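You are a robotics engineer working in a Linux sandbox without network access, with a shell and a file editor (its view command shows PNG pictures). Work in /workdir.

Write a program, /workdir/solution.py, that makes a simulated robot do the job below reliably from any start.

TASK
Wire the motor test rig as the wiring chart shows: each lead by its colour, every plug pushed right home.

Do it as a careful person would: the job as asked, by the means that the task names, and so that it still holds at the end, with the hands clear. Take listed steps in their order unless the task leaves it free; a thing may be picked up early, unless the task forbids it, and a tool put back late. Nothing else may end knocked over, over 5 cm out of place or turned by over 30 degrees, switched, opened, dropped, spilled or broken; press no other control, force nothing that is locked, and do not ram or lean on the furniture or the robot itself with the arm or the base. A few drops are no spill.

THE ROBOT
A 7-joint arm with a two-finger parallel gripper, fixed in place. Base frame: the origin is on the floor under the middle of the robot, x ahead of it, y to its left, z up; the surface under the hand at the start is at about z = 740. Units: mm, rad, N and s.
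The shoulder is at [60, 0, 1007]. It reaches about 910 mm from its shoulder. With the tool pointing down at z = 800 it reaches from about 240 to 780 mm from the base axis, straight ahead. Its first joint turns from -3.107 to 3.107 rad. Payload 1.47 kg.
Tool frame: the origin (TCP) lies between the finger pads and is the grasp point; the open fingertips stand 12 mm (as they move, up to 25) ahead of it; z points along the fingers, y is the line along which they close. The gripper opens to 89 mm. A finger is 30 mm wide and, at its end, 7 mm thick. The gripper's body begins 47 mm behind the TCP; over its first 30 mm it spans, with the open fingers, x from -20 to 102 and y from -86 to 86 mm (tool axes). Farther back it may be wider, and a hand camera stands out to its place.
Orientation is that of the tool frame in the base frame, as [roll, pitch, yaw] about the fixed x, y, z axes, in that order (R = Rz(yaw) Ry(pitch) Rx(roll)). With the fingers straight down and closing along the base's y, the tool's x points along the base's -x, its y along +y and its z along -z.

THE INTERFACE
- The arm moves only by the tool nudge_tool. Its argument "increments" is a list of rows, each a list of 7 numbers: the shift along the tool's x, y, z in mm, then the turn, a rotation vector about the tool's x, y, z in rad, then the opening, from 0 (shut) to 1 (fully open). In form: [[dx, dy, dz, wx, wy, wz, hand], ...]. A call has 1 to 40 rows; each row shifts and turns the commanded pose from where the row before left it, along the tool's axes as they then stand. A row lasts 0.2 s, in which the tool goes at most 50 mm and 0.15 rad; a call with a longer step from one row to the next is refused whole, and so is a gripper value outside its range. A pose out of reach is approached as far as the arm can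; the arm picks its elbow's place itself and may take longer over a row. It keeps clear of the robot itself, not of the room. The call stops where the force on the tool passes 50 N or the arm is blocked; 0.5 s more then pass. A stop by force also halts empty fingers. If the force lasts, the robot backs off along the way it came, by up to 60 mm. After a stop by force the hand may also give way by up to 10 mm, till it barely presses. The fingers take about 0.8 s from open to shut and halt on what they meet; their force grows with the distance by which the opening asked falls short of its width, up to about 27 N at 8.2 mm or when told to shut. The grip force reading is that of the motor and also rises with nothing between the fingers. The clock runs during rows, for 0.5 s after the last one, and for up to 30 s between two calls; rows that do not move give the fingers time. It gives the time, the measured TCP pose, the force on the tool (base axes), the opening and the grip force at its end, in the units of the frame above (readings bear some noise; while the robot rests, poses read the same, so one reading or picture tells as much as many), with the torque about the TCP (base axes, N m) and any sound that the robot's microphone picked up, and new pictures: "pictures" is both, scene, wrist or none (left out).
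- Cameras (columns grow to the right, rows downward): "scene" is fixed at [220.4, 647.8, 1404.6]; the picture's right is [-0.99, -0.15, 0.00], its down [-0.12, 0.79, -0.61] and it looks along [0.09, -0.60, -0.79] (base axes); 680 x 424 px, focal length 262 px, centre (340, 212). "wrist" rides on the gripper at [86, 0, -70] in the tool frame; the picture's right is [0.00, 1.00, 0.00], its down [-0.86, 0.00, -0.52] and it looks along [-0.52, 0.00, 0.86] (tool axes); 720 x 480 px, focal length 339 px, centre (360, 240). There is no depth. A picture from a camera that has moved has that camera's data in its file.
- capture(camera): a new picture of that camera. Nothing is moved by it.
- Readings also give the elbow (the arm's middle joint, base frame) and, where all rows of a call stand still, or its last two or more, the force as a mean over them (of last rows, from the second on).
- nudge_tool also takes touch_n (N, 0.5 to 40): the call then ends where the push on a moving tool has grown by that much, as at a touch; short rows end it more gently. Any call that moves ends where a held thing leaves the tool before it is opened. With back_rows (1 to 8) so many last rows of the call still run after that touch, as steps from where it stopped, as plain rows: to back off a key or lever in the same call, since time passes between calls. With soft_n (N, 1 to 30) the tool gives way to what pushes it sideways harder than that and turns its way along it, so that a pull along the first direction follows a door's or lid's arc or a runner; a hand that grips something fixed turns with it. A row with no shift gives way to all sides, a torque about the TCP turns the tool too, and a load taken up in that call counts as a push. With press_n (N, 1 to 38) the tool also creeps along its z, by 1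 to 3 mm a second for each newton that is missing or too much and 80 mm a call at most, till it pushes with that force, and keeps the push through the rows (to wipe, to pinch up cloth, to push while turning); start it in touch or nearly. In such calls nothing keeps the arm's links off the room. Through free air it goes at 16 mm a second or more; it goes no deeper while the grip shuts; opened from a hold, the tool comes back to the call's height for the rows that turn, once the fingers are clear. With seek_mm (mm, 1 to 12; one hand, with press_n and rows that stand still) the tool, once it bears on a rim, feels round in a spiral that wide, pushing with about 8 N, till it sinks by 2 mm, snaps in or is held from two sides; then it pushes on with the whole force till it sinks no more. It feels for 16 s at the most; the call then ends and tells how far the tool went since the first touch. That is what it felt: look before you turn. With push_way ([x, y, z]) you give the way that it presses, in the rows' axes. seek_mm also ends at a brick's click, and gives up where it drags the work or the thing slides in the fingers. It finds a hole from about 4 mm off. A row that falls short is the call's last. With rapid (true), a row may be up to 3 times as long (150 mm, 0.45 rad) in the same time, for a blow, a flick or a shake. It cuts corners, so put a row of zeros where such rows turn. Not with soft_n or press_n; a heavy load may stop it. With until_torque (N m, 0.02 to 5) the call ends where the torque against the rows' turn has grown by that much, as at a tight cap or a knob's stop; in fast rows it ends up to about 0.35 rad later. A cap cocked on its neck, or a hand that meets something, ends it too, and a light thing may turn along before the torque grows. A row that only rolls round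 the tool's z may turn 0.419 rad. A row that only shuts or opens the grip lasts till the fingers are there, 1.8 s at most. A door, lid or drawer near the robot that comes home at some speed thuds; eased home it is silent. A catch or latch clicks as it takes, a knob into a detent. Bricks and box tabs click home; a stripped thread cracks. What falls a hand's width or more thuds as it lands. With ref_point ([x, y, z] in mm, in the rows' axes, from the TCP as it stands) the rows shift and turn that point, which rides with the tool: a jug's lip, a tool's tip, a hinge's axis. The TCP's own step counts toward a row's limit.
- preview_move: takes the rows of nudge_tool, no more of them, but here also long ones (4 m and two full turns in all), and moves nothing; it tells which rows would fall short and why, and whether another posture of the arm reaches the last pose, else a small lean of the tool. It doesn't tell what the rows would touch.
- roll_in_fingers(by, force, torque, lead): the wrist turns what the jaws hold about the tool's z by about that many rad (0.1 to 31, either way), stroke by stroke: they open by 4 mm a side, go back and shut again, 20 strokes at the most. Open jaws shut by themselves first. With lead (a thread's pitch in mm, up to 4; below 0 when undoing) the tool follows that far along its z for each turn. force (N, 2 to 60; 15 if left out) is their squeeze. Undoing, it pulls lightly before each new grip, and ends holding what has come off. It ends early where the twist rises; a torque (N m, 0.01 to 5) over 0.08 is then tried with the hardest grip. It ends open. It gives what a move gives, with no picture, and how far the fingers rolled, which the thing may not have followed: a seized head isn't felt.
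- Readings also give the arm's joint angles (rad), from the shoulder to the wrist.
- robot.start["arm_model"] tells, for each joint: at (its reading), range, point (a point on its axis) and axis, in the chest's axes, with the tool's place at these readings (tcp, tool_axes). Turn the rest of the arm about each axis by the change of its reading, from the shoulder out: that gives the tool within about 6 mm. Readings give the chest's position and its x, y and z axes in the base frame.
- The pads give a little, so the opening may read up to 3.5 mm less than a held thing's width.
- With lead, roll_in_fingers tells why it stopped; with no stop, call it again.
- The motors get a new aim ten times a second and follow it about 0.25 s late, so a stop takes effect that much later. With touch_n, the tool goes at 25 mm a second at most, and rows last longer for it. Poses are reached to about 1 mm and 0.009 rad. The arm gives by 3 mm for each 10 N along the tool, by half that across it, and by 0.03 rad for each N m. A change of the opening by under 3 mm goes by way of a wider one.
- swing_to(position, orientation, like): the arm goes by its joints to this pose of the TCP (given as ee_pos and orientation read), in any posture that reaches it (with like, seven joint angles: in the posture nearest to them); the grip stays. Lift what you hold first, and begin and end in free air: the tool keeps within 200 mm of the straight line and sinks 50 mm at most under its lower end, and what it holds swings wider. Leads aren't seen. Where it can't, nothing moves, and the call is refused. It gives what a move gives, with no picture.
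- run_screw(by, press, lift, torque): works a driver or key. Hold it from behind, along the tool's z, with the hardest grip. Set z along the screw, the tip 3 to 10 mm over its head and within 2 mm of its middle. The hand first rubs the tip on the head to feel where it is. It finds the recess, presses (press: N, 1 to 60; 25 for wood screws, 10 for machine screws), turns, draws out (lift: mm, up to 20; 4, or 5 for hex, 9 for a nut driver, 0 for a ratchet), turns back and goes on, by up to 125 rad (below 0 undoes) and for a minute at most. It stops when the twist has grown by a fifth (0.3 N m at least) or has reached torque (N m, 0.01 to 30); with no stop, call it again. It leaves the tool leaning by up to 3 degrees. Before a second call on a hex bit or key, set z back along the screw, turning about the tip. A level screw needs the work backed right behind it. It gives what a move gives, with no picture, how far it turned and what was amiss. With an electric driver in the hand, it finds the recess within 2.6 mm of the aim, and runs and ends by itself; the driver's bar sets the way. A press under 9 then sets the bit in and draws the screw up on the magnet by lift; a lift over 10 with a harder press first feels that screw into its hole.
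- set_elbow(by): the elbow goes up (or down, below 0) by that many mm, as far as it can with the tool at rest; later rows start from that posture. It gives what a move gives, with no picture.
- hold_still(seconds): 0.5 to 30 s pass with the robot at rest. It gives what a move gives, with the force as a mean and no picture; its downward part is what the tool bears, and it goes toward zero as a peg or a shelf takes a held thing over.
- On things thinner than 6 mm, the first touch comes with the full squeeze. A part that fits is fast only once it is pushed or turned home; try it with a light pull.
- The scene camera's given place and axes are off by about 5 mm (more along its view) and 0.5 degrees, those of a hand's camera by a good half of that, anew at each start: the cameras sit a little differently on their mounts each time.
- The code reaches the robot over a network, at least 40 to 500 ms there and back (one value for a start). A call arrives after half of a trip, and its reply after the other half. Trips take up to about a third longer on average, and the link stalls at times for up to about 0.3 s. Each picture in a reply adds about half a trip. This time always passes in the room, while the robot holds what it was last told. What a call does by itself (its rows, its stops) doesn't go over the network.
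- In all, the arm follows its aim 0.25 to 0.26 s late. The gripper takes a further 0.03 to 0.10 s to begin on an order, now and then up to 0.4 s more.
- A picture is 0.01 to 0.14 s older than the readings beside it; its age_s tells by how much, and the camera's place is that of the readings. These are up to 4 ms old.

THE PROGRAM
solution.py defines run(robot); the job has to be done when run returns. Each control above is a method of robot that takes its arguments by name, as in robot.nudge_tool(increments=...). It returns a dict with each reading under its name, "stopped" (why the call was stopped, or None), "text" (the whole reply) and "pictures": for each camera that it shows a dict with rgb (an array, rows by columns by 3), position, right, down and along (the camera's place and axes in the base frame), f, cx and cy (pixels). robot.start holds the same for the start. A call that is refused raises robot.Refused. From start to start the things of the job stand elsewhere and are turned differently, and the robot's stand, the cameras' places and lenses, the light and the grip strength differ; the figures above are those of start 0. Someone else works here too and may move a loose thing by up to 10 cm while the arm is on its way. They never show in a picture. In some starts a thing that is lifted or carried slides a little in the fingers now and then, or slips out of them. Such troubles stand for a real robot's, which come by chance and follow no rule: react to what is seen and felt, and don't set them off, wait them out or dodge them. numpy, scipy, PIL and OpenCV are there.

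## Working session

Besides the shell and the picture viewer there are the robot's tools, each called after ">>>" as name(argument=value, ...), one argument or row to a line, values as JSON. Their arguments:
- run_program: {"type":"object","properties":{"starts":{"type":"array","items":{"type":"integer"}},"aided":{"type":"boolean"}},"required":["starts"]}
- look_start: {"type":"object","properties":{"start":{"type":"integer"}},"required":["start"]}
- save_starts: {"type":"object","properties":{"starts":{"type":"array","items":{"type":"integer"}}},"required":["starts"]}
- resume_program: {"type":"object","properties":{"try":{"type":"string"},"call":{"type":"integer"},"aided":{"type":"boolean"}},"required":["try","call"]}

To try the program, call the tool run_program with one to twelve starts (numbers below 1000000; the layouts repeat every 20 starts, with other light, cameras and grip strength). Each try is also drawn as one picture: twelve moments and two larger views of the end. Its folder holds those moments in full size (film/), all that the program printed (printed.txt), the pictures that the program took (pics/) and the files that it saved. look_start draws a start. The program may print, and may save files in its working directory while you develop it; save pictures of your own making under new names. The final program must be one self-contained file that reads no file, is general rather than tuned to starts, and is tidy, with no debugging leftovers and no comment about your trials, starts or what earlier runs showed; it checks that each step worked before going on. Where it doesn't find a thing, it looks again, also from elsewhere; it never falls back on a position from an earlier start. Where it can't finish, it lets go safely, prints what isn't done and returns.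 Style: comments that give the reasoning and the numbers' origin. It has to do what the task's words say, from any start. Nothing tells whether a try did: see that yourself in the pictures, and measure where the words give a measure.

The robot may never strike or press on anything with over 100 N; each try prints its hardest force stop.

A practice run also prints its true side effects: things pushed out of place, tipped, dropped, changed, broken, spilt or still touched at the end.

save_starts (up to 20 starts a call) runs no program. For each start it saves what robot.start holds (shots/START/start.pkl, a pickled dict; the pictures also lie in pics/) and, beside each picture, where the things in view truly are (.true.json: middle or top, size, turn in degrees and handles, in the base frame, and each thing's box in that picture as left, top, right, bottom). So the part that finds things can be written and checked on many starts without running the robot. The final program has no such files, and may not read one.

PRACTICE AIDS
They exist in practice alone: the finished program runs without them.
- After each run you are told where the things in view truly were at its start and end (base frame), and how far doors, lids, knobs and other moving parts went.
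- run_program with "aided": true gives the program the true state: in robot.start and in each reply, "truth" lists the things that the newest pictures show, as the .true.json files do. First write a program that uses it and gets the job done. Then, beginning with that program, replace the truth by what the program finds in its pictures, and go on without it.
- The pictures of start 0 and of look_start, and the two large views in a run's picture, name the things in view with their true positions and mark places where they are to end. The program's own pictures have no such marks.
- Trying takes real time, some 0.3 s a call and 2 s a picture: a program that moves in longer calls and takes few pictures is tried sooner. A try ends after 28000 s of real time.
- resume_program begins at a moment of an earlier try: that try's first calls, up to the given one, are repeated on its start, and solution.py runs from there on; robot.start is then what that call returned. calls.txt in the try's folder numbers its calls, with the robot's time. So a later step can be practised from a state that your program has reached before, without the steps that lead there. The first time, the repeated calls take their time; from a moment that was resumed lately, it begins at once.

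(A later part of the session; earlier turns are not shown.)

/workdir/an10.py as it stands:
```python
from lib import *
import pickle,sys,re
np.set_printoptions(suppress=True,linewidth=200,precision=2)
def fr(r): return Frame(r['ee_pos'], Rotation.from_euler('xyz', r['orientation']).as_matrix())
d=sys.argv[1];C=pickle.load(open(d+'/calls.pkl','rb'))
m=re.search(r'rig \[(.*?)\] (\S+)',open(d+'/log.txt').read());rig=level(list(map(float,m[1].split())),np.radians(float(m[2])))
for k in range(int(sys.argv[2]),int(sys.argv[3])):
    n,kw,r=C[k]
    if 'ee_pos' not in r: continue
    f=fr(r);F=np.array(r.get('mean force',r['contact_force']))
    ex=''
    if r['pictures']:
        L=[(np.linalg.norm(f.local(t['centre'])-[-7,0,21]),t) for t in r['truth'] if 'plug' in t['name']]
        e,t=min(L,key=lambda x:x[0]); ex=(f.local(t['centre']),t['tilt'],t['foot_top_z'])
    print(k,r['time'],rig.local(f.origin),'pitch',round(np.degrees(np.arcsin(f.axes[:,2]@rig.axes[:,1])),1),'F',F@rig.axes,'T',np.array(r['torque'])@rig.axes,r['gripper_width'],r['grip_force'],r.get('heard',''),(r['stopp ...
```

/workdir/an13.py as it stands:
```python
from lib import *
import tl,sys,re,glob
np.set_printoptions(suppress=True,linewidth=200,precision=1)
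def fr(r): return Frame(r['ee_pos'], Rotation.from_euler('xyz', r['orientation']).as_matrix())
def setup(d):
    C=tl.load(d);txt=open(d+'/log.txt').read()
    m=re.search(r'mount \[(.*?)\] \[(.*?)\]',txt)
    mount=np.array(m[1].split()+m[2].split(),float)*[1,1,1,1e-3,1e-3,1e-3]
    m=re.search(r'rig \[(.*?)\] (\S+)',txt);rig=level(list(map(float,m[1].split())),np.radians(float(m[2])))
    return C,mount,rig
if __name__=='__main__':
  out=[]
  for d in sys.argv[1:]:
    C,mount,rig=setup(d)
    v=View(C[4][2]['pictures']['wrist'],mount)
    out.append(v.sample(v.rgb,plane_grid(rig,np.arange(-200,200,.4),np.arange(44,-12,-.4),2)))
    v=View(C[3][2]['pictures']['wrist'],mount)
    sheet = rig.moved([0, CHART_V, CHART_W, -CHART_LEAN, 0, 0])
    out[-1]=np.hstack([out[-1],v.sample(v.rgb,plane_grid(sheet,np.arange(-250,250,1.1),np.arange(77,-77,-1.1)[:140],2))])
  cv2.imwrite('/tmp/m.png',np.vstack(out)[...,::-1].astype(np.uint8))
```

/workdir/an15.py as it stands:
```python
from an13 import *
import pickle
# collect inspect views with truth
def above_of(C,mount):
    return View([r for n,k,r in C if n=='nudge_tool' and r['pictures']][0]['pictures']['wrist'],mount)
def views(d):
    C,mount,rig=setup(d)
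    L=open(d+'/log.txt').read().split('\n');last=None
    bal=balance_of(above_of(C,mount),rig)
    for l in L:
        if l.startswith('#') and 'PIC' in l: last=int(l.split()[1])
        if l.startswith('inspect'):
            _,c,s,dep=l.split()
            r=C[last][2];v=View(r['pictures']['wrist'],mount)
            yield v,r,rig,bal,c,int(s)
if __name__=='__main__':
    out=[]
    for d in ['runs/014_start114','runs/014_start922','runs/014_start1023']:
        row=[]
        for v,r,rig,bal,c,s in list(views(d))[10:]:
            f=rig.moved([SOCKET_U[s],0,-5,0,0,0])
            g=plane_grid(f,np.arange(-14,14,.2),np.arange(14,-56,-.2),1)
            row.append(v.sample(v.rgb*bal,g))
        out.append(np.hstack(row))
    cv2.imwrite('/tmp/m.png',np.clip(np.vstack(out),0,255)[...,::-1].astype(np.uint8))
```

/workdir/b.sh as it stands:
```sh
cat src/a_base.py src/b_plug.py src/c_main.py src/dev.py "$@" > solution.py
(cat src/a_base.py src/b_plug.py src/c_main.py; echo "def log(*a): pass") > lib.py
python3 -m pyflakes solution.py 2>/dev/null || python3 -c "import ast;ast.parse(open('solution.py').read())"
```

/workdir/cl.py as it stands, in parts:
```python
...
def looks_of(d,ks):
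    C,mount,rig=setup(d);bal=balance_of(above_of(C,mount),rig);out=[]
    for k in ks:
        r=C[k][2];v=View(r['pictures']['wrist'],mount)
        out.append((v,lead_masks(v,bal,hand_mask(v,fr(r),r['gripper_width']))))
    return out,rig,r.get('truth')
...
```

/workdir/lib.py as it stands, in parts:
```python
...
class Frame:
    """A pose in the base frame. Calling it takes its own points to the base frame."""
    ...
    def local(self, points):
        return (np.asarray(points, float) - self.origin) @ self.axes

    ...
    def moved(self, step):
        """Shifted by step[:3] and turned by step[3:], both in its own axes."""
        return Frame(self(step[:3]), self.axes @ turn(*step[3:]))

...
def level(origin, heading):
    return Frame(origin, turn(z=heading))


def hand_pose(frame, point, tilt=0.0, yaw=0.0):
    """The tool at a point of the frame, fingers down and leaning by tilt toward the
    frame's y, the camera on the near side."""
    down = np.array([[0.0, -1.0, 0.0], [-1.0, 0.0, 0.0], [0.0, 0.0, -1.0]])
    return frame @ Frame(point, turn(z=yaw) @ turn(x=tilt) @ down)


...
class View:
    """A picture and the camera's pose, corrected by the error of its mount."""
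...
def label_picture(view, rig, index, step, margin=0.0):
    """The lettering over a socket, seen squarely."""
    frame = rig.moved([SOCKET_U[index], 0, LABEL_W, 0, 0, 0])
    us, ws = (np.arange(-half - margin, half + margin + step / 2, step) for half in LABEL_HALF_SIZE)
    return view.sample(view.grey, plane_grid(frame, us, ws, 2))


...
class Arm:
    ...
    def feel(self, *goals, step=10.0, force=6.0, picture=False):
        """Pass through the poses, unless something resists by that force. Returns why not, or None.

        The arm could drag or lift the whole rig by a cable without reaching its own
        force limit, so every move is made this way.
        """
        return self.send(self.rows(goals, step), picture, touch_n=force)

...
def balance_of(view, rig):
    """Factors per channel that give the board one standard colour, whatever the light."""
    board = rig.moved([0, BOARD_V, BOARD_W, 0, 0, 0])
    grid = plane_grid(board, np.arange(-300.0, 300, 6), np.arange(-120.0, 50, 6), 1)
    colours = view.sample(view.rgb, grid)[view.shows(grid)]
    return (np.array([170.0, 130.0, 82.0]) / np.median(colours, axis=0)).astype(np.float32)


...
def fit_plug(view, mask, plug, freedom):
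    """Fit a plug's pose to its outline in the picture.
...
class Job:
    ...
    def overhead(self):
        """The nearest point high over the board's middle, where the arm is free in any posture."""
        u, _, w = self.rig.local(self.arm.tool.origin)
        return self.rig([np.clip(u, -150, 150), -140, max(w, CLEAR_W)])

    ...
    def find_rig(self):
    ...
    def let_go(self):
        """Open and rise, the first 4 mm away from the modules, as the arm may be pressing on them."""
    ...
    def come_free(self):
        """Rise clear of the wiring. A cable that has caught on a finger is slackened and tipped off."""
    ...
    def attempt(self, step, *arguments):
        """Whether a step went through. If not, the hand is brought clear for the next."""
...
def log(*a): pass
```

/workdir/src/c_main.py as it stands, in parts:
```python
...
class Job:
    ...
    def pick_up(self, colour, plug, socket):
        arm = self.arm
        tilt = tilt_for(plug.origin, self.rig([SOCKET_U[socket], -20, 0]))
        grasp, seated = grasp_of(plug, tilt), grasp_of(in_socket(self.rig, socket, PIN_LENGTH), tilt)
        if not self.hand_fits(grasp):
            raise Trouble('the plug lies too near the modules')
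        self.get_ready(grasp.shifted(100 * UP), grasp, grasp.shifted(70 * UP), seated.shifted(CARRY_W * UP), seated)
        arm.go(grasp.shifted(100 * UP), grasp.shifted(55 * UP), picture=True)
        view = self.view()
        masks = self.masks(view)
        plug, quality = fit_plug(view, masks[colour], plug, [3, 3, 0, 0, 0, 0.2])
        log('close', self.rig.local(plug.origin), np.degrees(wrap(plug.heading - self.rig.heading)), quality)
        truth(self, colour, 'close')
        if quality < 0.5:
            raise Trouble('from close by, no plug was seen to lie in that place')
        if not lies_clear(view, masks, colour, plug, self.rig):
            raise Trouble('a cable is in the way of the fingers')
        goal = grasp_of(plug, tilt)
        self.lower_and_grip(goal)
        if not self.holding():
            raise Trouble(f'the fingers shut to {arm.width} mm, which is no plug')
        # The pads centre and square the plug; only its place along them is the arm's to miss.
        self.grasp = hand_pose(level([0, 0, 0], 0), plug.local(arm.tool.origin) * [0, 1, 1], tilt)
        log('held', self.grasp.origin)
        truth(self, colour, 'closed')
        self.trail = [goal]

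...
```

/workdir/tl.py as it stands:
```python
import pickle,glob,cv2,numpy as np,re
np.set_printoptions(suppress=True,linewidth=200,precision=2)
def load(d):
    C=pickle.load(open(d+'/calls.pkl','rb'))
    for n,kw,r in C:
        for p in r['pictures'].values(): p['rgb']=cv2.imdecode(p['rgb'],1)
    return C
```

>>> run_program(
  starts=[0,3,5,7,9,10,13,18],
  aided=true,
)

```text
start 0: the program ran to its end; ended at 895 s after 347 calls; force stops 0; side effects: none; picture: runs/022_start0/film.png
truly, at the start (base frame, mm): red test lead middle [150.0, 425.0, 755.0]; red test plug middle [195.0, 516.0, 758.0], turned -45.0 degrees; red test plug middle [240.0, 471.0, 758.0], turned -45.0 degrees; yellow test lead middle [54.0, 521.0, 755.0]; yellow test plug middle [100.0, 612.0, 758.0], turned -45.0 degrees; yellow test plug middle [145.0, 566.0, 758.0], turned -45.0 degrees; green test lead middle [340.0, 234.0, 755.0]; green test plug middle [386.0, 325.0, 758.0], turned -45.0 degrees; green test plug middle [431.0, 280.0, 758.0], turned -45.0 degrees; blue test lead middle [436.0, 139.0, 755.0]; blue test plug middle [482.0, 230.0, 758.0], turned -45.0 degrees; blue test plug middle [527.0, 185.0, 758.0], turned -45.0 degrees; black test lead middle [245.0, 330.0, 755.0]; black test plug middle [291.0, 421.0, 758.0], turned -45.0 degrees; black test plug middle [336.0, 375.0, 758.0], turned -45.0 degrees; motor test rig middle [311.0, 396.0, 801.0], turned -45.0 degrees
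truly, at the end (base frame, mm): red test lead middle [208.0, 471.0, 773.0]; red test plug middle [288.0, 510.0, 794.0], turned -45.0 degrees; red test plug middle [259.0, 538.0, 794.0], turned -45.0 degrees; yellow test lead middle [230.0, 453.0, 788.0]; yellow test plug middle [343.0, 455.0, 794.0], turned -45.0 degrees; yellow test plug middle [233.0, 565.0, 794.0], turned -45.0 degrees; green test lead middle [345.0, 320.0, 775.0]; green test plug middle [370.0, 428.0, 794.0], turned -45.0 degrees; green test plug middle [453.0, 344.0, 794.0], turned -45.0 degrees; blue test lead middle [391.0, 292.0, 778.0]; blue test plug middle [480.0, 317.0, 794.0], turned -45.0 degrees; blue test plug middle [425.0, 373.0, 794.0], turned -45.0 degrees; black test lead middle [311.0, 367.0, 773.0]; black test plug middle [314.0, 483.0, 794.0], turned -45.0 degrees; black test plug middle [398.0, 399.0, 794.0], turned -45.0 degrees; motor test rig middle [312.0, 397.0, 801.0], turned -45.0 degrees
The red plug was not taken: a cable is in the way of the fingers.
All ten plugs are home.

start 3: the program ran to its end; ended at 967 s after 362 calls; force stops 0; side effects: none; picture: runs/022_start3/film.png
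truly, at the start (base frame, mm): red test lead middle [250.0, 307.0, 755.0]; red test plug middle [296.0, 398.0, 758.0], turned -45.0 degrees; red test plug middle [341.0, 353.0, 758.0], turned -45.0 degrees; yellow test lead middle [155.0, 403.0, 755.0]; yellow test plug middle [201.0, 494.0, 758.0], turned -45.0 degrees; yellow test plug middle [246.0, 448.0, 758.0], turned -45.0 degrees; green test lead middle [441.0, 116.0, 755.0]; green test plug middle [487.0, 207.0, 758.0], turned -45.0 degrees; green test plug middle [532.0, 161.0, 758.0], turned -45.0 degrees; blue test lead middle [537.0, 20.0, 755.0]; blue test plug middle [582.0, 111.0, 758.0], turned -45.0 degrees; blue test plug middle [627.0, 66.0, 758.0], turned -45.0 degrees; black test lead middle [345.0, 211.0, 755.0]; black test plug middle [391.0, 302.0, 758.0], turned -45.0 degrees; black test plug middle [437.0, 257.0, 758.0], turned -45.0 degrees; motor test rig middle [412.0, 278.0, 801.0], turned -45.0 degrees
truly, at the end (base frame, mm): red test lead middle [309.0, 340.0, 773.0]; red test plug middle [361.0, 420.0, 794.0], turned -45.0 degrees; red test plug middle [389.0, 391.0, 794.0], turned -45.0 degrees; yellow test lead middle [331.0, 333.0, 789.0]; yellow test plug middle [444.0, 336.0, 794.0], turned -45.0 degrees; yellow test plug middle [334.0, 447.0, 794.0], turned -45.0 degrees; green test lead middle [446.0, 202.0, 774.0]; green test plug middle [471.0, 309.0, 794.0], turned -45.0 degrees; green test plug middle [554.0, 226.0, 794.0], turned -45.0 degrees; blue test lead middle [491.0, 174.0, 777.0]; blue test plug middle [581.0, 199.0, 794.0], turned -46.0 degrees; blue test plug middle [526.0, 254.0, 794.0], turned -45.0 degrees; black test lead middle [392.0, 257.0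, 773.0]; black test plug middle [416.0, 364.0, 794.0], turned -45.0 degrees; black test plug middle [499.0, 281.0, 794.0], turned -45.0 degrees; motor test rig middle [413.0, 278.0, 801.0], turned -45.0 degrees
wire plug blue: the plug did not go home.
All ten plugs are home.

start 5: the program ran to its end; ended at 959 s after 340 calls; force stops 0; side effects: none; picture: runs/022_start5/film.png
truly, at the start (base frame, mm): red test lead middle [255.0, 452.0, 755.0]; red test plug middle [302.0, 542.0, 758.0], turned -46.0 degrees; red test plug middle [347.0, 496.0, 758.0], turned -46.0 degrees; yellow test lead middle [161.0, 549.0, 755.0]; yellow test plug middle [208.0, 639.0, 758.0], turned -46.0 degrees; yellow test plug middle [252.0, 593.0, 758.0], turned -46.0 degrees; green test lead middle [444.0, 258.0, 755.0]; green test plug middle [491.0, 349.0, 758.0], turned -46.0 degrees; green test plug middle [535.0, 303.0, 758.0], turned -46.0 degrees; blue test lead middle [538.0, 162.0, 755.0]; blue test plug middle [585.0, 252.0, 758.0], turned -46.0 degrees; blue test plug middle [629.0, 206.0, 758.0], turned -46.0 degrees; black test lead middle [349.0, 355.0, 755.0]; black test plug middle [396.0, 446.0, 758.0], turned -46.0 degrees; black test plug middle [441.0, 400.0, 758.0], turned -46.0 degrees
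truly, at the end (base frame, mm): red test lead middle [334.0, 479.0, 776.0]; red test plug middle [394.0, 535.0, 794.0], turned -46.0 degrees; red test plug middle [367.0, 563.0, 794.0], turned -45.0 degrees; yellow test lead middle [337.0, 483.0, 781.0]; yellow test plug middle [449.0, 479.0, 794.0], turned -46.0 degrees; yellow test plug middle [340.0, 591.0, 794.0], turned -45.0 degrees; green test lead middle [450.0, 344.0, 774.0]; green test plug middle [475.0, 452.0, 794.0], turned -46.0 degrees; green test plug middle [558.0, 367.0, 794.0], turned -46.0 degrees; blue test lead middle [496.0, 315.0, 778.0]; blue test plug middle [584.0, 340.0, 794.0], turned -46.0 degrees; blue test plug middle [530.0, 396.0, 794.0], turned -46.0 degrees; black test lead middle [396.0, 401.0, 773.0]; black test plug middle [421.0, 508.0, 794.0], turned -46.0 degrees; black test plug middle [503.0, 423.0, 794.0], turned -46.0 degrees; motor test rig middle [417.0, 421.0, 801.0], turned -46.0 degrees
The red plug was not taken: a cable is in the way of the fingers.
All ten plugs are home.

start 7: the program ran to its end; ended at 856 s after 309 calls; force stops 0; side effects: none; picture: runs/022_start7/film.png
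truly, at the start (base frame, mm): red test lead middle [329.0, 448.0, 755.0]; red test plug middle [374.0, 539.0, 758.0], turned -44.0 degrees; red test plug middle [420.0, 495.0, 758.0], turned -44.0 degrees; yellow test lead middle [233.0, 542.0, 755.0]; yellow test plug middle [277.0, 634.0, 758.0], turned -44.0 degrees; yellow test plug middle [323.0, 589.0, 758.0], turned -44.0 degrees; green test lead middle [522.0, 259.0, 755.0]; green test plug middle [567.0, 351.0, 758.0], turned -44.0 degrees; green test plug middle [613.0, 306.0, 758.0], turned -44.0 degrees; blue test lead middle [620.0, 165.0, 755.0]; blue test plug middle [664.0, 257.0, 758.0], turned -44.0 degrees; blue test plug middle [710.0, 212.0, 758.0], turned -44.0 degrees; black test lead middle [426.0, 354.0, 755.0]; black test plug middle [470.0, 445.0, 758.0], turned -44.0 degrees; black test plug middle [516.0, 401.0, 758.0], turned -44.0 degrees; motor test rig middle [491.0, 421.0, 801.0], turned -44.0 degrees
truly, at the end (base frame, mm): red test lead middle [388.0, 481.0, 773.0]; red test plug middle [438.0, 562.0, 794.0], turned -44.0 degrees; red test plug middle [466.0, 534.0, 794.0], turned -44.0 degrees; yellow test lead middle [410.0, 475.0, 790.0]; yellow test plug middle [522.0, 480.0, 794.0], turned -44.0 degrees; yellow test plug middle [411.0, 588.0, 794.0], turned -44.0 degrees; green test lead middle [534.0, 358.0, 780.0]; green test plug middle [634.0, 371.0, 794.0], turned -45.0 degrees; green test plug middle [550.0, 453.0, 794.0], turned -44.0 degrees; blue test lead middle [574.0, 316.0, 778.0]; blue test plug middle [661.0, 344.0, 794.0], turned -45.0 degrees; blue test plug middle [605.0, 399.0, 794.0], turned -44.0 degrees; black test lead middle [471.0, 400.0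, 773.0]; black test plug middle [494.0, 507.0, 794.0], turned -44.0 degrees; black test plug middle [578.0, 425.0, 794.0], turned -44.0 degrees; motor test rig middle [492.0, 421.0, 801.0], turned -44.0 degrees
All ten plugs are home.

start 9: the program ran to its end; ended at 1266 s after 419 calls; force stops 0; side effects: none; picture: runs/022_start9/film.png
truly, at the start (base frame, mm): red test lead middle [389.0, 389.0, 755.0]; red test plug middle [434.0, 480.0, 758.0], turned -44.0 degrees; red test plug middle [479.0, 435.0, 758.0], turned -44.0 degrees; yellow test lead middle [293.0, 483.0, 755.0]; yellow test plug middle [383.0, 530.0, 758.0], turned -44.0 degrees; green test lead middle [582.0, 200.0, 755.0]; green test plug middle [627.0, 291.0, 758.0], turned -44.0 degrees; green test plug middle [672.0, 246.0, 758.0], turned -44.0 degrees; blue test lead middle [679.0, 105.0, 755.0]; blue test plug middle [723.0, 197.0, 758.0], turned -44.0 degrees; blue test plug middle [769.0, 152.0, 758.0], turned -44.0 degrees; black test lead middle [485.0, 294.0, 755.0]; black test plug middle [530.0, 386.0, 758.0], turned -44.0 degrees; black test plug middle [576.0, 341.0, 758.0], turned -44.0 degrees
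truly, at the end (base frame, mm): red test lead middle [447.0, 422.0, 773.0]; red test plug middle [498.0, 503.0, 794.0], turned -44.0 degrees; red test plug middle [526.0, 475.0, 794.0], turned -44.0 degrees; yellow test lead middle [470.0, 416.0, 787.0]; yellow test plug middle [582.0, 420.0, 794.0], turned -45.0 degrees; yellow test plug middle [471.0, 529.0, 794.0], turned -44.0 degrees; green test lead middle [590.0, 283.0, 781.0]; green test plug middle [609.0, 393.0, 794.0], turned -109.0 degrees; green test plug middle [693.0, 311.0, 794.0], turned -44.0 degrees; blue test lead middle [630.0, 259.0, 779.0]; blue test plug middle [721.0, 284.0, 794.0], turned -45.0 degrees; blue test plug middle [665.0, 339.0, 794.0], turned -44.0 degrees; black test lead middle [525.0, 356.0, 773.0]; black test plug middle [553.0, 448.0, 794.0], turned -44.0 degrees; black test plug middle [638.0, 365.0, 794.0], turned -44.0 degrees; motor test rig middle [552.0, 362.0, 801.0], turned -44.0 degrees
truly, parts that move: light switch rocker turns from -7 (shut) to 7 (open) degrees: 7 at the start, 7 to 7 on the way, 7 at the end
The green plug was not taken: a cable is in the way of the fingers.
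wire plug green: the pin did not go into the socket.
The green plug was not taken: from close by, no plug was seen to lie in that place.
The green plug was not taken: from close by, no plug was seen to lie in that place.
The green plug was not taken: from close by, no plug was seen to lie in that place.
All ten plugs are home.

start 10: the program ran to its end; ended at 834 s after 313 calls; force stops 0; side effects: none; picture: runs/022_start10/film.png
truly, at the start (base frame, mm): red test lead middle [352.0, 160.0, 755.0]; red test plug middle [449.0, 193.0, 758.0], turned -90.0 degrees; red test plug middle [449.0, 129.0, 758.0], turned -90.0 degrees; yellow test lead middle [352.0, 296.0, 755.0]; yellow test plug middle [448.0, 328.0, 758.0], turned -90.0 degrees; yellow test plug middle [449.0, 264.0, 758.0], turned -90.0 degrees; green test lead middle [353.0, -109.0, 755.0]; green test plug middle [450.0, -77.0, 758.0], turned -90.0 degrees; green test plug middle [450.0, -141.0, 758.0], turned -90.0 degrees; blue test lead middle [354.0, -245.0, 755.0]; blue test plug middle [451.0, -212.0, 758.0], turned -90.0 degrees; blue test plug middle [451.0, -276.0, 758.0], turned -90.0 degrees; black test lead middle [353.0, 26.0, 755.0]; black test plug middle [450.0, 58.0, 758.0], turned -90.0 degrees; black test plug middle [450.0, -6.0, 758.0], turned -90.0 degrees
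truly, at the end (base frame, mm): red test lead middle [417.0, 142.0, 773.0]; red test plug middle [510.0, 163.0, 794.0], turned -90.0 degrees; red test plug middle [510.0, 123.0, 794.0], turned -90.0 degrees; yellow test lead middle [428.0, 122.0, 787.0]; yellow test plug middle [510.0, 45.0, 794.0], turned -90.0 degrees; yellow test plug middle [510.0, 201.0, 794.0], turned -89.0 degrees; green test lead middle [418.0, -52.0, 774.0]; green test plug middle [510.0, 7.0, 794.0], turned -90.0 degrees; green test plug middle [511.0, -111.0, 794.0], turned -90.0 degrees; blue test lead middle [430.0, -102.0, 777.0]; blue test plug middle [511.0, -149.0, 794.0], turned -90.0 degrees; blue test plug middle [511.0, -71.0, 793.0], turned -90.0 degrees; black test lead middle [418.0, 26.0, 773.0]; black test plug middle [510.0, 85.0, 794.0], turned -90.0 degrees; black test plug middle [511.0, -33.0, 794.0], turned -90.0 degrees; motor test rig middle [447.0, 26.0, 801.0], turned -90.0 degrees
The black plug was not taken: a cable is in the way of the fingers.
All ten plugs are home.

start 13: the program ran to its end; ended at 884 s after 326 calls; force stops 0; side effects: none; picture: runs/022_start13/film.png
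truly, at the start (base frame, mm): red test lead middle [185.0, 390.0, 755.0]; red test plug middle [230.0, 481.0, 758.0], turned -45.0 degrees; red test plug middle [276.0, 436.0, 758.0], turned -45.0 degrees; yellow test lead middle [89.0, 485.0, 755.0]; yellow test plug middle [135.0, 576.0, 758.0], turned -45.0 degrees; yellow test plug middle [180.0, 531.0, 758.0], turned -45.0 degrees; green test lead middle [376.0, 199.0, 755.0]; green test plug middle [421.0, 290.0, 758.0], turned -45.0 degrees; green test plug middle [467.0, 245.0, 758.0], turned -45.0 degrees; blue test lead middle [472.0, 103.0, 755.0]; blue test plug middle [517.0, 194.0, 758.0], turned -45.0 degrees; blue test plug middle [562.0, 149.0, 758.0], turned -45.0 degrees; black test lead middle [280.0, 294.0, 755.0]; black test plug middle [326.0, 385.0, 758.0], turned -45.0 degrees; black test plug middle [371.0, 340.0, 758.0], turned -45.0 degrees; light switch rocker middle [378.0, 732.0, 1193.0], turned to 7.0 degrees (shut -7.0, open 7.0)
truly, at the end (base frame, mm): red test lead middle [244.0, 423.0, 773.0]; red test plug middle [295.0, 503.0, 794.0], turned -45.0 degrees; red test plug middle [323.0, 474.0, 794.0], turned -45.0 degrees; yellow test lead middle [268.0, 416.0, 786.0]; yellow test plug middle [378.0, 419.0, 794.0], turned -45.0 degrees; yellow test plug middle [268.0, 530.0, 794.0], turned -45.0 degrees; green test lead middle [380.0, 287.0, 774.0]; green test plug middle [405.0, 393.0, 794.0], turned -45.0 degrees; green test plug middle [488.0, 309.0, 794.0], turned -45.0 degrees; blue test lead middle [438.0, 244.0, 780.0]; blue test plug middle [515.0, 282.0, 794.0], turned -45.0 degrees; blue test plug middle [460.0, 337.0, 794.0], turned -45.0 degrees; black test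 lead middle [326.0, 340.0, 773.0]; black test plug middle [350.0, 448.0, 794.0], turned -45.0 degrees; black test plug middle [433.0, 364.0, 794.0], turned -45.0 degrees; motor test rig middle [347.0, 361.0, 801.0], turned -45.0 degrees
truly, parts that move: light switch rocker turns from -7 (shut) to 7 (open) degrees: 7 at the start, 7 to 7 on the way, 7 at the end
All ten plugs are home.

start 18: the program ran to its end; ended at 858 s after 317 calls; force stops 0; side effects: none; picture: runs/022_start18/film.png
truly, at the start (base frame, mm): red test lead middle [220.0, 425.0, 755.0]; red test plug middle [266.0, 516.0, 758.0], turned -45.0 degrees; red test plug middle [311.0, 471.0, 758.0], turned -45.0 degrees; yellow test lead middle [125.0, 521.0, 755.0]; yellow test plug middle [170.0, 612.0, 758.0], turned -45.0 degrees; yellow test plug middle [216.0, 566.0, 758.0], turned -45.0 degrees; green test lead middle [411.0, 234.0, 755.0]; green test plug middle [457.0, 325.0, 758.0], turned -45.0 degrees; green test plug middle [502.0, 280.0, 758.0], turned -45.0 degrees; blue test lead middle [507.0, 139.0, 755.0]; blue test plug middle [552.0, 230.0, 758.0], turned -45.0 degrees; blue test plug middle [597.0, 185.0, 758.0], turned -45.0 degrees; black test lead middle [315.0, 330.0, 755.0]; black test plug middle [361.0, 421.0, 758.0], turned -45.0 degrees; black test plug middle [407.0, 375.0, 758.0], turned -45.0 degrees
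truly, at the end (base frame, mm): red test lead middle [279.0, 458.0, 773.0]; red test plug middle [330.0, 538.0, 794.0], turned -45.0 degrees; red test plug middle [358.0, 510.0, 794.0], turned -45.0 degrees; yellow test lead middle [301.0, 451.0, 787.0]; yellow test plug middle [413.0, 455.0, 794.0], turned -45.0 degrees; yellow test plug middle [303.0, 565.0, 794.0], turned -45.0 degrees; green test lead middle [415.0, 321.0, 775.0]; green test plug middle [440.0, 428.0, 794.0], turned -45.0 degrees; green test plug middle [524.0, 344.0, 794.0], turned -45.0 degrees; blue test lead middle [456.0, 301.0, 776.0]; blue test plug middle [551.0, 317.0, 794.0], turned -45.0 degrees; blue test plug middle [495.0, 372.0, 794.0], turned -45.0 degrees; black test lead middle [361.0, 375.0, 773.0]; black test plug middle [385.0, 483.0, 794.0], turned -45.0 degrees; black test plug middle [469.0, 399.0, 794.0], turned -45.0 degrees; motor test rig middle [382.0, 396.0, 801.0], turned -45.0 degrees
The blue plug was not taken: a cable is in the way of the fingers.
All ten plugs are home.
```

```bash
cd /workdir && d=runs/022_start9; grep -n "MOVE\|SLIDE\|TROUBLE\|^close \|^draw\|inspect green\|truth close" $d/log.txt | awk '/MOVED/{f=1} f' | sed -n 1,44p | cut -c1-110; python3 - <<'E'
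import tl,cv2,numpy as np
d='runs/022_start9';C=tl.load(d);L=open(d+'/log.txt').read().split('\n');last=None;ks=[];ins=None
for l in L:
    if l.startswith('#') and 'PIC' in l: last=int(l.split()[1])
    if 'TROUBLE from close' in l: ks.append(last)
    if l.startswith('inspect green 5'): ins=last
ims=[]
for k in ks+[ins]:
    im=C[k][2]['pictures']['wrist']['rgb'][...,::-1].copy()[:400,110:610]
    cv2.putText(im,str(k),(5,25),0,0.8,(0,255,255),2);ims.append(im)
cv2.imwrite('/tmp/m.png',np.vstack([np.hstack(ims[i:i+2]) for i in (0,2)]))
print([t for t in C[ins][2]['truth'] if t['name']=='green test plug'][0])
E
```

```text
185:MOVED
195:close [-102.77  -75.06  -36.  ] -0.37 1.0
196:    truth close [-166.43  -72.61  -37.54] 0 90 tool [-8.24 64.27 78.  ]
197:    truth close [-102.79  -73.17  -37.54] 0 90 tool [-7.78  0.63 78.1 ]
203:    truth closed [-166.43  -72.61  -37.54] 0 90 tool [-7.58 63.75 23.  ]
204:    truth closed [-102.79  -73.17  -37.54] -1 90 tool [-7.57  0.11 23.1 ]
208:SLIDE 4.62 2.95 12.1
262:close [-166.79  -74.27  -36.  ] 1.48 0.98
263:    truth close [-167.13  -71.89  -37.54] 1 90 tool [-8.13  0.74 77.68]
264:    truth close [-96.6  -12.41  -1.54] 0 90 tool [-65.04 -71.74  41.39]
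270:    truth closed [-167.13  -71.89  -37.54] 1 91 tool [-7.87  0.59 23.5 ]
271:    truth closed [-96.6  -12.41  -1.54] 0 90 tool [-65.48 -71.62 -12.24]
306:close [ 36.64 -58.55 -36.  ] 5.91 0.98
307:    truth close [ 35.96 -56.   -37.54] 5 90 tool [-7.92  0.89 77.87]
308:    truth close [ 97.49 -54.42 -37.54] -2 90 tool [ -2.96 -60.47  78.11]
310:TROUBLE a cable is in the way of the fingers
324:draw [  35.53 -145.71  -40.29] -12.38 -2.99
343:close [ 95.24 -59.06 -36.  ] -6.01 0.98
344:    truth close [  80.74 -110.14  -37.54] -14 88 tool [51.89 11.28 73.47]
345:    truth close [ 95.35 -56.52 -37.54] -7 90 tool [-2.5   1.55 79.42]
351:    truth closed [  80.74 -110.14  -37.54] -14 88 tool [46.49  9.2  18.93]
352:    truth closed [ 95.35 -56.52 -37.54] -7 90 tool [-8.06  0.47 24.94]
356:SLIDE 3.67 -2.6 11.9
373:TROUBLE the pin did not go into the socket
379:inspect green 5 0.0
384:inspect green 8 0.0
394:close [124.05 -34.55 -36.  ] 1.74 1.0
395:    truth close [ 81.54 -99.54 -36.54] 11 86 tool [62.38 44.99 71.72]
396:    truth close [123.86 -31.32 -37.54] 1 90 tool [-3.44 -0.25 79.84]
402:    truth closed [ 82.25 -98.84 -36.54] 11 87 tool [57.51 43.51 17.97]
403:    truth closed [123.86 -31.32 -37.54] 1 90 tool [-8.35  0.05 26.05]
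433:inspect green 8 14.0
443:close [ 76.6  -99.29 -36.  ] 12.95 0.49
444:    truth close [ 75.18 -98.78 -35.54] 11 90 tool [-6.44  0.93 75.21]
445:    truth close [136.76 -11.63  -1.54] 0 90 tool [-79.18 -77.32  41.64]
446:TROUBLE from close by, no plug was seen to lie in that place
460:draw [  85.49 -138.94  -33.86] 17.42 2
479:close [  91.29 -165.74  -36.  ] 46.32 0.47
480:    truth close [  89.44 -166.08  -35.54] 45 90 tool [-7.22  1.   75.4 ]
481:    truth close [136.76 -11.63  -1.54] 0 90 tool [ -81.68 -142.22   40.89]
482:TROUBLE from close by, no plug was seen to lie in that place
496:draw [ 116.64 -190.86  -34.15] 49.8 2
515:close [  98.04 -176.19  -36.  ] 11.55 0.49
516:    truth close [  98.55 -175.35  -35.54] 12 90 tool [-7.29  0.56 75.79]
{'name': 'green test plug', 'centre': [609.0, 393.0, 794.0], 'size': [12.0, 12.0, 52.0], 'yaw': -109.0, 'tilt': 90, 'foot_top_z': [788.0, 800.0]}
```

View /tmp/m.png

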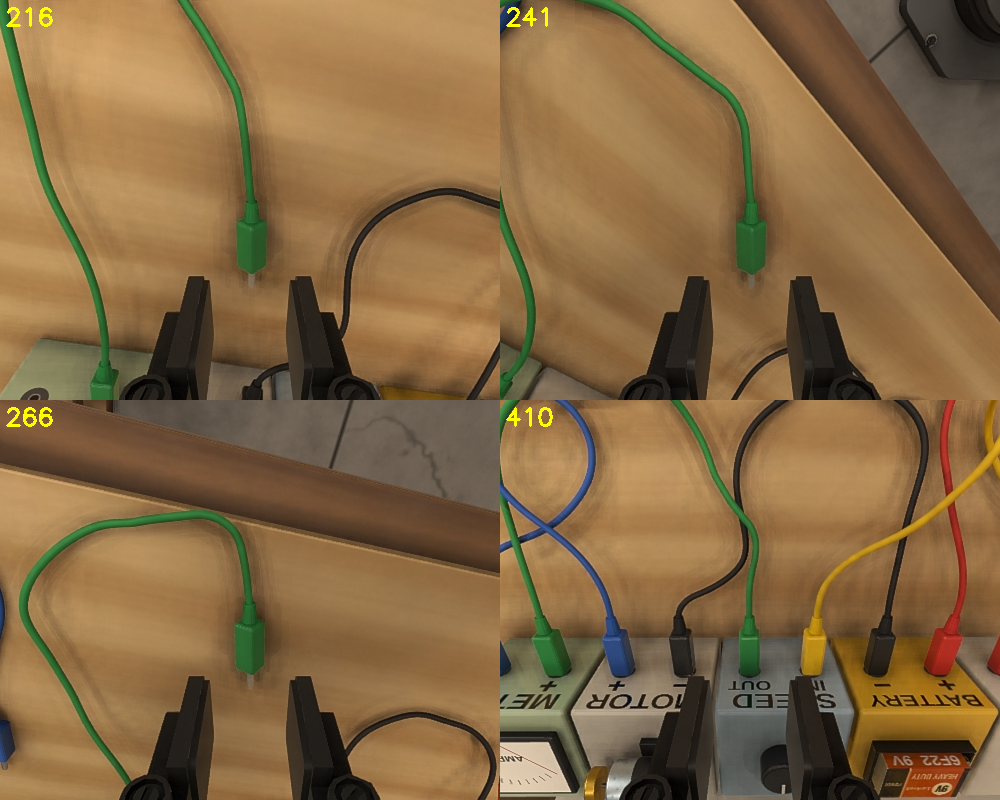

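```bash
cd /workdir && sed -n '517,$p' runs/022_start9/log.txt | sed 's/ q \[[^]]*\]//' | grep -A12 "^close " | grep -v preview | head -14 | cut -c1-120; python3 - <<'E'
from cl import *
d='runs/022_start9'
for k,p0 in ((216,(76.6,-99.3,13)),(241,(91.3,-165.7,46)),(266,(98,-176.2,11.5))):
    [(v,m)],rig,tr=looks_of(d,[k])
    plug=rig.moved([p0[0],p0[1],-36,0,0,np.radians(p0[2])])
    for roll,lift in ((0,0),(np.pi/4,1.9)):
        p,q=fit_plug(v,m['green'],plug.moved([0,0,lift,0,roll,0]),[3,3,0,0,0,.2]);print(k,round(roll,1),rig.local(p.origin),round(q,2))
E
grep -B22 "did not go home" runs/022_start3/log.txt | grep -v "^#" | cut -c1-100 | tail -5; grep -A14 SLIDE runs/022_start3/log.txt | grep "SLIDE\|^in \|sought\|pitch" | cut -c1-70; grep -A22 "SLIDE 3.67" runs/022_start9/log.txt | grep "^in \|sought" | cut -c1-70
```

```text
close [  84.51 -174.09  -36.  ] -56.45 1.0
    truth close [  86.55 -173.12  -37.54] -43 90 tool [-7.1  -0.71 77.7 ]
    clutter 0.0
# 296 nudge t 912.7 11 [535.7, 231.8, 792.4] F [0.03, -0.1, 0.12] w 27.7   
# 297 nudge t 915.0 8 [536.3, 233.4, 780.4] F [0.33, 0.27, -0.45] w 27.7   
# 298 nudge t 916.8 3 [536.3, 233.5, 780.7] F [-0.21, -0.14, 0.71] w 11.9 PIC  
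held [ 0.   -5.8  21.16]
    truth closed [  86.56 -171.71  -37.54] 142 90 tool [-8.83  0.15 22.7 ]
# 299 nudge t 921.1 17 [535.8, 233.0, 850.9] F [0.14, 0.21, 0.07] w 11.9   
# 300 nudge t 927.9 30 [578.8, 362.8, 851.0] F [0.0, -0.4, -0.22] w 11.9 PIC  
    labels 4
    shift [ 0.03  0.2  -0.  ]
# 301 nudge t 931.0 10 [584.9, 368.8, 817.3] F [-0.05, 0.22, -0.21] w 11.9 PIC  
--
216 0 [ 76.6 -98.9 -36. ] 0.49
216 0.8 [  75.7 -100.9  -32.9] 0.84
241 0 [  91.3 -165.4  -36. ] 0.47
241 0.8 [  91.5 -167.4  -33. ] 0.78
266 0 [  98.  -175.7  -36. ] 0.49
266 0.8 [  99.3 -175.9  -35.4] 0.92
home [-0.12  5.39  0.01] [-2.99 -7.96  1.81] 
home [-0.17  5.46  0.01] [-3.22 -9.56  3.24] 
home [-0.15  5.49 -0.06] [ -3.82 -12.45   4.52] 
home [-0.13  5.49 -0.07] [ -5.15 -15.63   5.34] 
TROUBLE the plug did not go home
SLIDE 2.16 -1.2 12.3
in [ 0.01 -2.09  0.64] [-1.2  -0.78  0.6 ]
sought [0.34 6.06 1.22] [-0.49 -5.52  1.36] , 1.0]]
SLIDE 5.0 -1.77 11.9
in [ 0.09 -2.45  0.7 ] [-0.43 -1.13  0.5 ]
sought [0.4  5.83 5.2 ] [-1.07 -7.46  1.05] , 1.0]]
SLIDE 3.13 2.99 12.1
in [0.71 2.65 0.03] [-1.69 -6.06  3.04]
sought [ 0.21 12.58  3.67] [-0.87 -7.42  0.84] , 1.0]]
in [ 0.51 -2.34  0.  ] [-0.58 -1.55  0.6 ]
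sought [3.19 0.34 2.1 ] [-1.07 -7.71  0.9 ] , 1.0, 0.0], [0.0, 0.0, 1.
```

```bash
cd /workdir && python3 - <<'E'
p='src/c_main.py';s=open(p).read()
s=s.replace("        if quality < 0.5:\n","        if quality < 0.4:        # near 1 if it lies flat, 0.5 if a twisted cable has tipped it on its edge\n")
open(p,'w').write(s)
E
python3 an10.py runs/014_start518 158 174 | cut -c1-130; awk '/^# 166 /{exit} /^inspect|TROUBLE|^plugs/{print}' runs/014_start518/log.txt | cut -c1-100; sed -n '160,172p' runs/014_start518/calls.txt | cut -c1-80; grep -n "^{" runs/014_start518/log.txt | cut -c1-200
```

```text
158 334.2 [ 58.52 -29.43  20.71] pitch -0.2 F [-0.99 -4.25  0.37] T [-0.11  0.01  0.04] 11.9 26.9  
159 337.6 [ 58.38 -21.79  20.91] pitch -0.4 F [  0.36 -10.38   2.59] T [-0.13 -0.04 -0.01] 11.9 26.9  
160 338.9 [ 58.38 -20.8   20.91] pitch -0.4 F [  0.04 -10.52   2.7 ] T [-0.11 -0.04  0.04] 11.9 26.6 snap 
161 340.2 [ 58.45 -20.17  20.91] pitch -0.5 F [  0.26 -11.31   3.07] T [-0.1  -0.03  0.05] 11.9 26.4  
162 341.4 [ 58.45 -20.17  20.91] pitch -0.5 F [  0.17 -12.69   3.57] T [-0.11 -0.05  0.  ] 11.9 26.9  
163 343.7 [ 58.45 -20.31  20.81] pitch -0.5 F [-0.06 -1.07 -0.1 ] T [-0.01 -0.03  0.02] 21.9 0.2  
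164 346.3 [ 57.88 -22.99  80.91] pitch -0.6 F [-1.52 -3.66 -5.96] T [-0.13 -0.11  0.07] 21.9 0.4  
166 347.7 [ 58.26 -45.83  85.11] pitch -0.0 F [ 0.07 -0.37 -1.08] T [ 0.03 -0.03  0.  ] 27.9 0.1   [-34.08   0.24  85.8 ] 89 [788.
168 350.2 [   3.01 -101.46  123.11] pitch -0.2 F [  3.36   5.72 -17.31] T [0.14 0.33 0.1 ] 28.3 1.3   [-55.52  -6.77 119.57] 79 [7
170 352.8 [  -2.62 -132.44  281.51] pitch 0.2 F [  0.31  -0.25 -34.04] T [ 0.47  0.43 -0.04] 27.9 0.0   [  0.74 -18.34 150.17] 47 
172 358.3 [-455.61 -109.64  126.21] pitch 30.9 F [ -0.4  -21.81 -24.72] T [ 0.63  0.28 -0.21] 28.6 1.4   [105.5  -26.94  71.49] 98
plugs red [(array([-103.1,  -74.9,  -36. ]), -1), (array([-167.,  -75.,  -36.]), 1)]
inspect red 2 14.9
plugs red [(array([-166.8,  -74.8,  -36. ]), 1)]
inspect red 1 15.44
plugs green [(array([167. , -74.5, -36. ]), -1), (array([103. , -74.6, -36. ]), 1)]
inspect green 5 15.07
plugs green [(array([159.5, -69.9, -36. ]), -30)]
inspect green 8 15.27
plugs blue [(array([302. , -74.3, -36. ]), -1), (array([238. , -74.3, -36. ]), 2)]
inspect blue 9 14.74
plugs blue [(array([297.5, -71.4, -36. ]), -19)]
inspect blue 7 15.31
plugs black [(array([ 32.6, -74.6, -36. ]), 0)]
plugs black [(array([ 31.7, -73.8, -36. ]), 1)]
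plugs black [(array([-31.5, -74.8, -36. ]), 2), (array([ 32.4, -74.7, -36. ]), 2)]
160 338.9 s nudge_tool
161 340.2 s nudge_tool
162 341.4 s nudge_tool
163 343.7 s nudge_tool
164 346.3 s nudge_tool
165 346.4 s preview_move
166 347.7 s nudge_tool
167 348.3 s preview_move
168 350.2 s nudge_tool
169 350.5 s preview_move
170 352.8 s nudge_tool
171 354.1 s preview_move
172 358.3 s nudge_tool
21:{'red': np.float64(-140.0), 'yellow': np.float64(-340.0), 'green': np.float64(140.0), 'blue': np.float64(338.0), 'black': np.float64(338.0)}
24:{'red': (1, 2), 'yellow': (0, 4), 'green': (5, 8), 'blue': (7, 9), 'black': (3, 6)}
```

```bash
cd /workdir && python3 - <<'E'
from cl import *
import pickle,base64
C,mount,rig=setup('runs/014_start518')
P=[r for n,k,r in C if n=='nudge_tool' and r['pictures']]
above,front=[View(p['pictures']['wrist'],mount) for p in P[:2]]
st=dict(mount=mount.tolist(),o=rig.origin.tolist(),h=float(rig.heading),bal=balance_of(above,rig).tolist(),labels=[label_picture(front,rig,i,.25).round().astype(np.uint8).tobytes() for i in range(10)],shape=label_picture(front,rig,0,.25).shape)
open('src/t_resume.py','w').write(f'''
import base64 as _b
_ST=_pickle.loads(_b.b64decode({base64.b64encode(pickle.dumps(st))!r}))
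def _find(self):
    self.mount=np.array(_ST['mount']);self.rig=level(_ST['o'],_ST['h']);self.balance=np.array(_ST['bal'],np.float32)
    self.labels=[np.frombuffer(b,np.uint8).reshape(_ST['shape']).astype(np.float32) for b in _ST['labels']]
    self.chart={{1:'red',2:'red',0:'yellow',4:'yellow',5:'green',8:'green',7:'blue',9:'blue',3:'black',6:'black'}}
    self.places=dict(red=-135.,yellow=-270.,black=0.,green=135.,blue=270.);self.filled={{1,2,5,8,9,7,6}}
    log('rig',self.rig.origin,np.degrees(self.rig.heading),'mount',self.mount[:3],self.mount[3:]*1000)
    self.arm.opening=22.0;self.let_go();self.attempt(self.inspect,6)
Job.find_rig=_find;Job.study_chart=Job.locate_leads=lambda self:None
''')
E
sh b.sh src/t_resume.py
```

```text
(no output)
```

>>> resume_program(
  try="runs/014_start518",
  call=163,
  aided=true,
)

```text
start 518: the program ran to its end; ended at 579 s after 102 calls; force stops 0; side effects: none; picture: runs/023_start518/film.png
truly, at the start (base frame, mm): red test lead middle [220.0, 425.0, 755.0]; red test plug middle [266.0, 516.0, 758.0], turned -45.0 degrees; red test plug middle [311.0, 471.0, 758.0], turned -45.0 degrees; yellow test lead middle [125.0, 521.0, 755.0]; yellow test plug middle [170.0, 612.0, 758.0], turned -45.0 degrees; yellow test plug middle [216.0, 566.0, 758.0], turned -45.0 degrees; green test lead middle [411.0, 234.0, 755.0]; green test plug middle [457.0, 325.0, 758.0], turned -45.0 degrees; green test plug middle [502.0, 280.0, 758.0], turned -45.0 degrees; blue test lead middle [507.0, 139.0, 755.0]; blue test plug middle [552.0, 230.0, 758.0], turned -45.0 degrees; blue test plug middle [597.0, 185.0, 758.0], turned -45.0 degrees; black test lead middle [315.0, 330.0, 755.0]; black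 test plug middle [361.0, 421.0, 758.0], turned -45.0 degrees; black test plug middle [407.0, 375.0, 758.0], turned -45.0 degrees; motor test rig middle [382.0, 396.0, 801.0], turned -45.0 degrees
truly, at the end (base frame, mm): red test lead middle [279.0, 458.0, 773.0]; red test plug middle [330.0, 538.0, 794.0], turned -45.0 degrees; red test plug middle [358.0, 510.0, 794.0], turned -45.0 degrees; yellow test lead middle [301.0, 451.0, 788.0]; yellow test plug middle [413.0, 454.0, 794.0], turned -45.0 degrees; yellow test plug middle [303.0, 565.0, 794.0], turned -45.0 degrees; green test lead middle [437.0, 335.0, 805.0]; green test plug middle [440.0, 427.0, 794.0], turned -45.0 degrees; green test plug middle [524.0, 344.0, 794.0], turned -45.0 degrees; blue test lead middle [462.0, 290.0, 780.0]; blue test plug middle [550.0, 317.0, 794.0], turned -45.0 degrees; blue test plug middle [495.0, 372.0, 794.0], turned -45.0 degrees; black test lead middle [361.0, 375.0, 773.0]; black test plug middle [385.0, 483.0, 794.0], turned -45.0 degrees; black test plug middle [468.0, 399.0, 794.0], turned -45.0 degrees; motor test rig middle [382.0, 396.0, 801.0], turned -45.0 degrees
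All ten plugs are home.
```

```bash
cd /workdir && head -30 runs/023_start518/log.txt | sed 's/ q \[[^]]*\]//' | grep -v "preview\|labels\|shift" | cut -c1-125 | head -16; grep -c "tip off" runs/023_start518/log.txt; python3 - <<'E'
import cv2
im=cv2.imread('runs/023_start518/film.png');cv2.imwrite('/tmp/m.png',im[600:])
E
```

```text
rig [434.98 448.71 794.69] -45.05 mount [-2.9  -0.26 -2.58] [-2.49  0.78 -7.47]
# 1 nudge t 341.3 3 [461.6, 392.8, 815.2] F [-0.63, -0.64, -0.11] w 22.1   
# 2 nudge t 343.2 11 [458.9, 391.2, 833.5] F [-2.1, -1.6, -2.7] w 22.1   stopped in row 4: the force on the tool changed by a
# 4 nudge t 346.8 9 [449.1, 379.3, 892.7] F [0.21, 0.19, 0.33] w 28.3 PIC  
    seen 6 19.0 6.62 3.55
# 6 nudge t 349.4 5 [431.2, 360.1, 892.0] F [0.02, -0.07, -0.33] w 28.3 PIC  
    seen 6 14.25 5.28 3.84
# 8 nudge t 352.6 7 [454.9, 385.9, 917.0] F [0.12, 0.2, 0.08] w 28.3 PIC  
    seen 6 16.75 5.44 1.91
inspect black 6 None
# 10 nudge t 358.0 12 [364.3, 377.5, 925.3] F [0.06, 0.27, -0.34] w 28.3 PIC  
plugs black [(array([-30.1, -73.3, -36. ]), 9)]
    truth wide [-31.24 -70.52 -36.69] 9 90 tool [-29.25  31.86 167.37]
    truth wide [ 58.51 -11.75  -0.69] 0 90 tool [-88.3 -57.8 131.6]
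# 12 nudge t 365.0 13 [358.2, 414.8, 835.8] F [0.36, 0.15, 0.1] w 28.3 PIC  
close [-30.25 -73.45 -36.  ] 8.81 1.0
0
```

View /tmp/m.png

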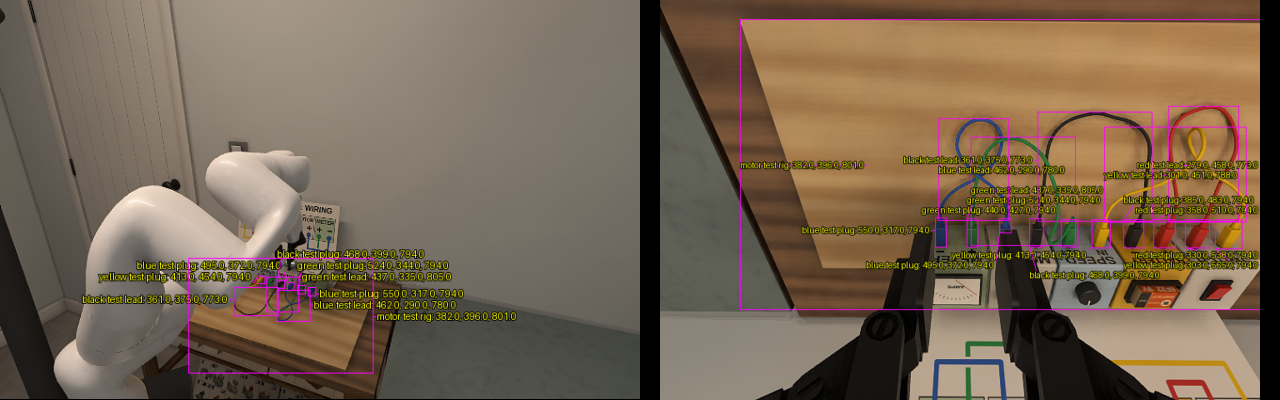

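```bash
cd /workdir && cat > src/t_tip.py <<'E'
def _run2(self):
    self.find_rig();arm=self.arm
    for u in (60,-175,175):
        self.last_u=u
        for tilt in (0.9,-0.6,1.1):
            arm.feel(Frame(self.overhead(),arm.aim.axes),force=4)
            log('TIP',u,tilt,arm.feel(*(hand_pose(self.rig,[self.last_u,-90,50],lean) for lean in (0,tilt,0)),force=10),self.rig.local(arm.tool.origin))
    self.come_free()
Job.run=_run2
E
sh b.sh src/t_resume.py src/t_tip.py
```

```text
(no output)
```

>>> resume_program(
  try="runs/014_start518",
  call=163,
  aided=true,
)

```text
start 518: the program ran to its end; ended at 537 s after 29 calls; force stops 0; side effects: none; picture: runs/024_start518/film.png
truly, at the start (base frame, mm): red test lead middle [220.0, 425.0, 755.0]; red test plug middle [266.0, 516.0, 758.0], turned -45.0 degrees; red test plug middle [311.0, 471.0, 758.0], turned -45.0 degrees; yellow test lead middle [125.0, 521.0, 755.0]; yellow test plug middle [170.0, 612.0, 758.0], turned -45.0 degrees; yellow test plug middle [216.0, 566.0, 758.0], turned -45.0 degrees; green test lead middle [411.0, 234.0, 755.0]; green test plug middle [457.0, 325.0, 758.0], turned -45.0 degrees; green test plug middle [502.0, 280.0, 758.0], turned -45.0 degrees; blue test lead middle [507.0, 139.0, 755.0]; blue test plug middle [552.0, 230.0, 758.0], turned -45.0 degrees; blue test plug middle [597.0, 185.0, 758.0], turned -45.0 degrees; black test lead middle [315.0, 330.0, 755.0]; black test plug middle [361.0, 421.0, 758.0], turned -45.0 degrees; black test plug middle [407.0, 375.0, 758.0], turned -45.0 degrees; motor test rig middle [382.0, 396.0, 801.0], turned -45.0 degrees
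truly, at the end (base frame, mm): red test lead middle [278.0, 457.0, 774.0]; red test plug middle [330.0, 538.0, 794.0], turned -45.0 degrees; red test plug middle [358.0, 509.0, 794.0], turned -45.0 degrees; green test lead middle [437.0, 335.0, 806.0]; green test plug middle [440.0, 427.0, 794.0], turned -45.0 degrees; green test plug middle [524.0, 344.0, 794.0], turned -45.0 degrees; blue test lead middle [462.0, 290.0, 780.0]; blue test plug middle [550.0, 317.0, 794.0], turned -45.0 degrees; blue test plug middle [495.0, 372.0, 794.0], turned -45.0 degrees; black test lead middle [363.0, 332.0, 766.0]; black test plug middle [363.0, 421.0, 758.0], turned -36.0 degrees; black test plug middle [468.0, 399.0, 794.0], turned -45.0 degrees; motor test rig middle [382.0, 396.0, 801.0], turned -45.0 degrees; wiring chart middle [543.0, 558.0, 887.0], turned -45.0 degrees
truly, parts that move: light switch rocker turns from -7 (shut) to 7 (open) degrees: 7 at the start, 7 to 7 on the way, 7 at the end
Not done: no plug is home in sockets 1, 4, 5 (from the left).
```

```bash
cd /workdir && grep "TIP\|tip off\|Trace" runs/024_start518/log.txt | cut -c1-150
```

```text
TIP 60 0.9 None [ 60.34 -88.89  50.41]
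TIP 60 -0.6 None [ 60.42 -89.67  50.61]
TIP 60 1.1 None [ 60.2  -89.18  50.31]
TIP -175 0.9 None [-174.06  -89.88   50.31]
TIP -175 -0.6 None [-174.41  -90.51   50.81]
TIP -175 1.1 None [-174.63  -89.88   50.01]
TIP 175 0.9 None [176.1  -86.6   47.41]
TIP 175 -0.6 None [176.73 -86.67  47.71]
TIP 175 1.1 None [176.66 -87.03  48.11]
```

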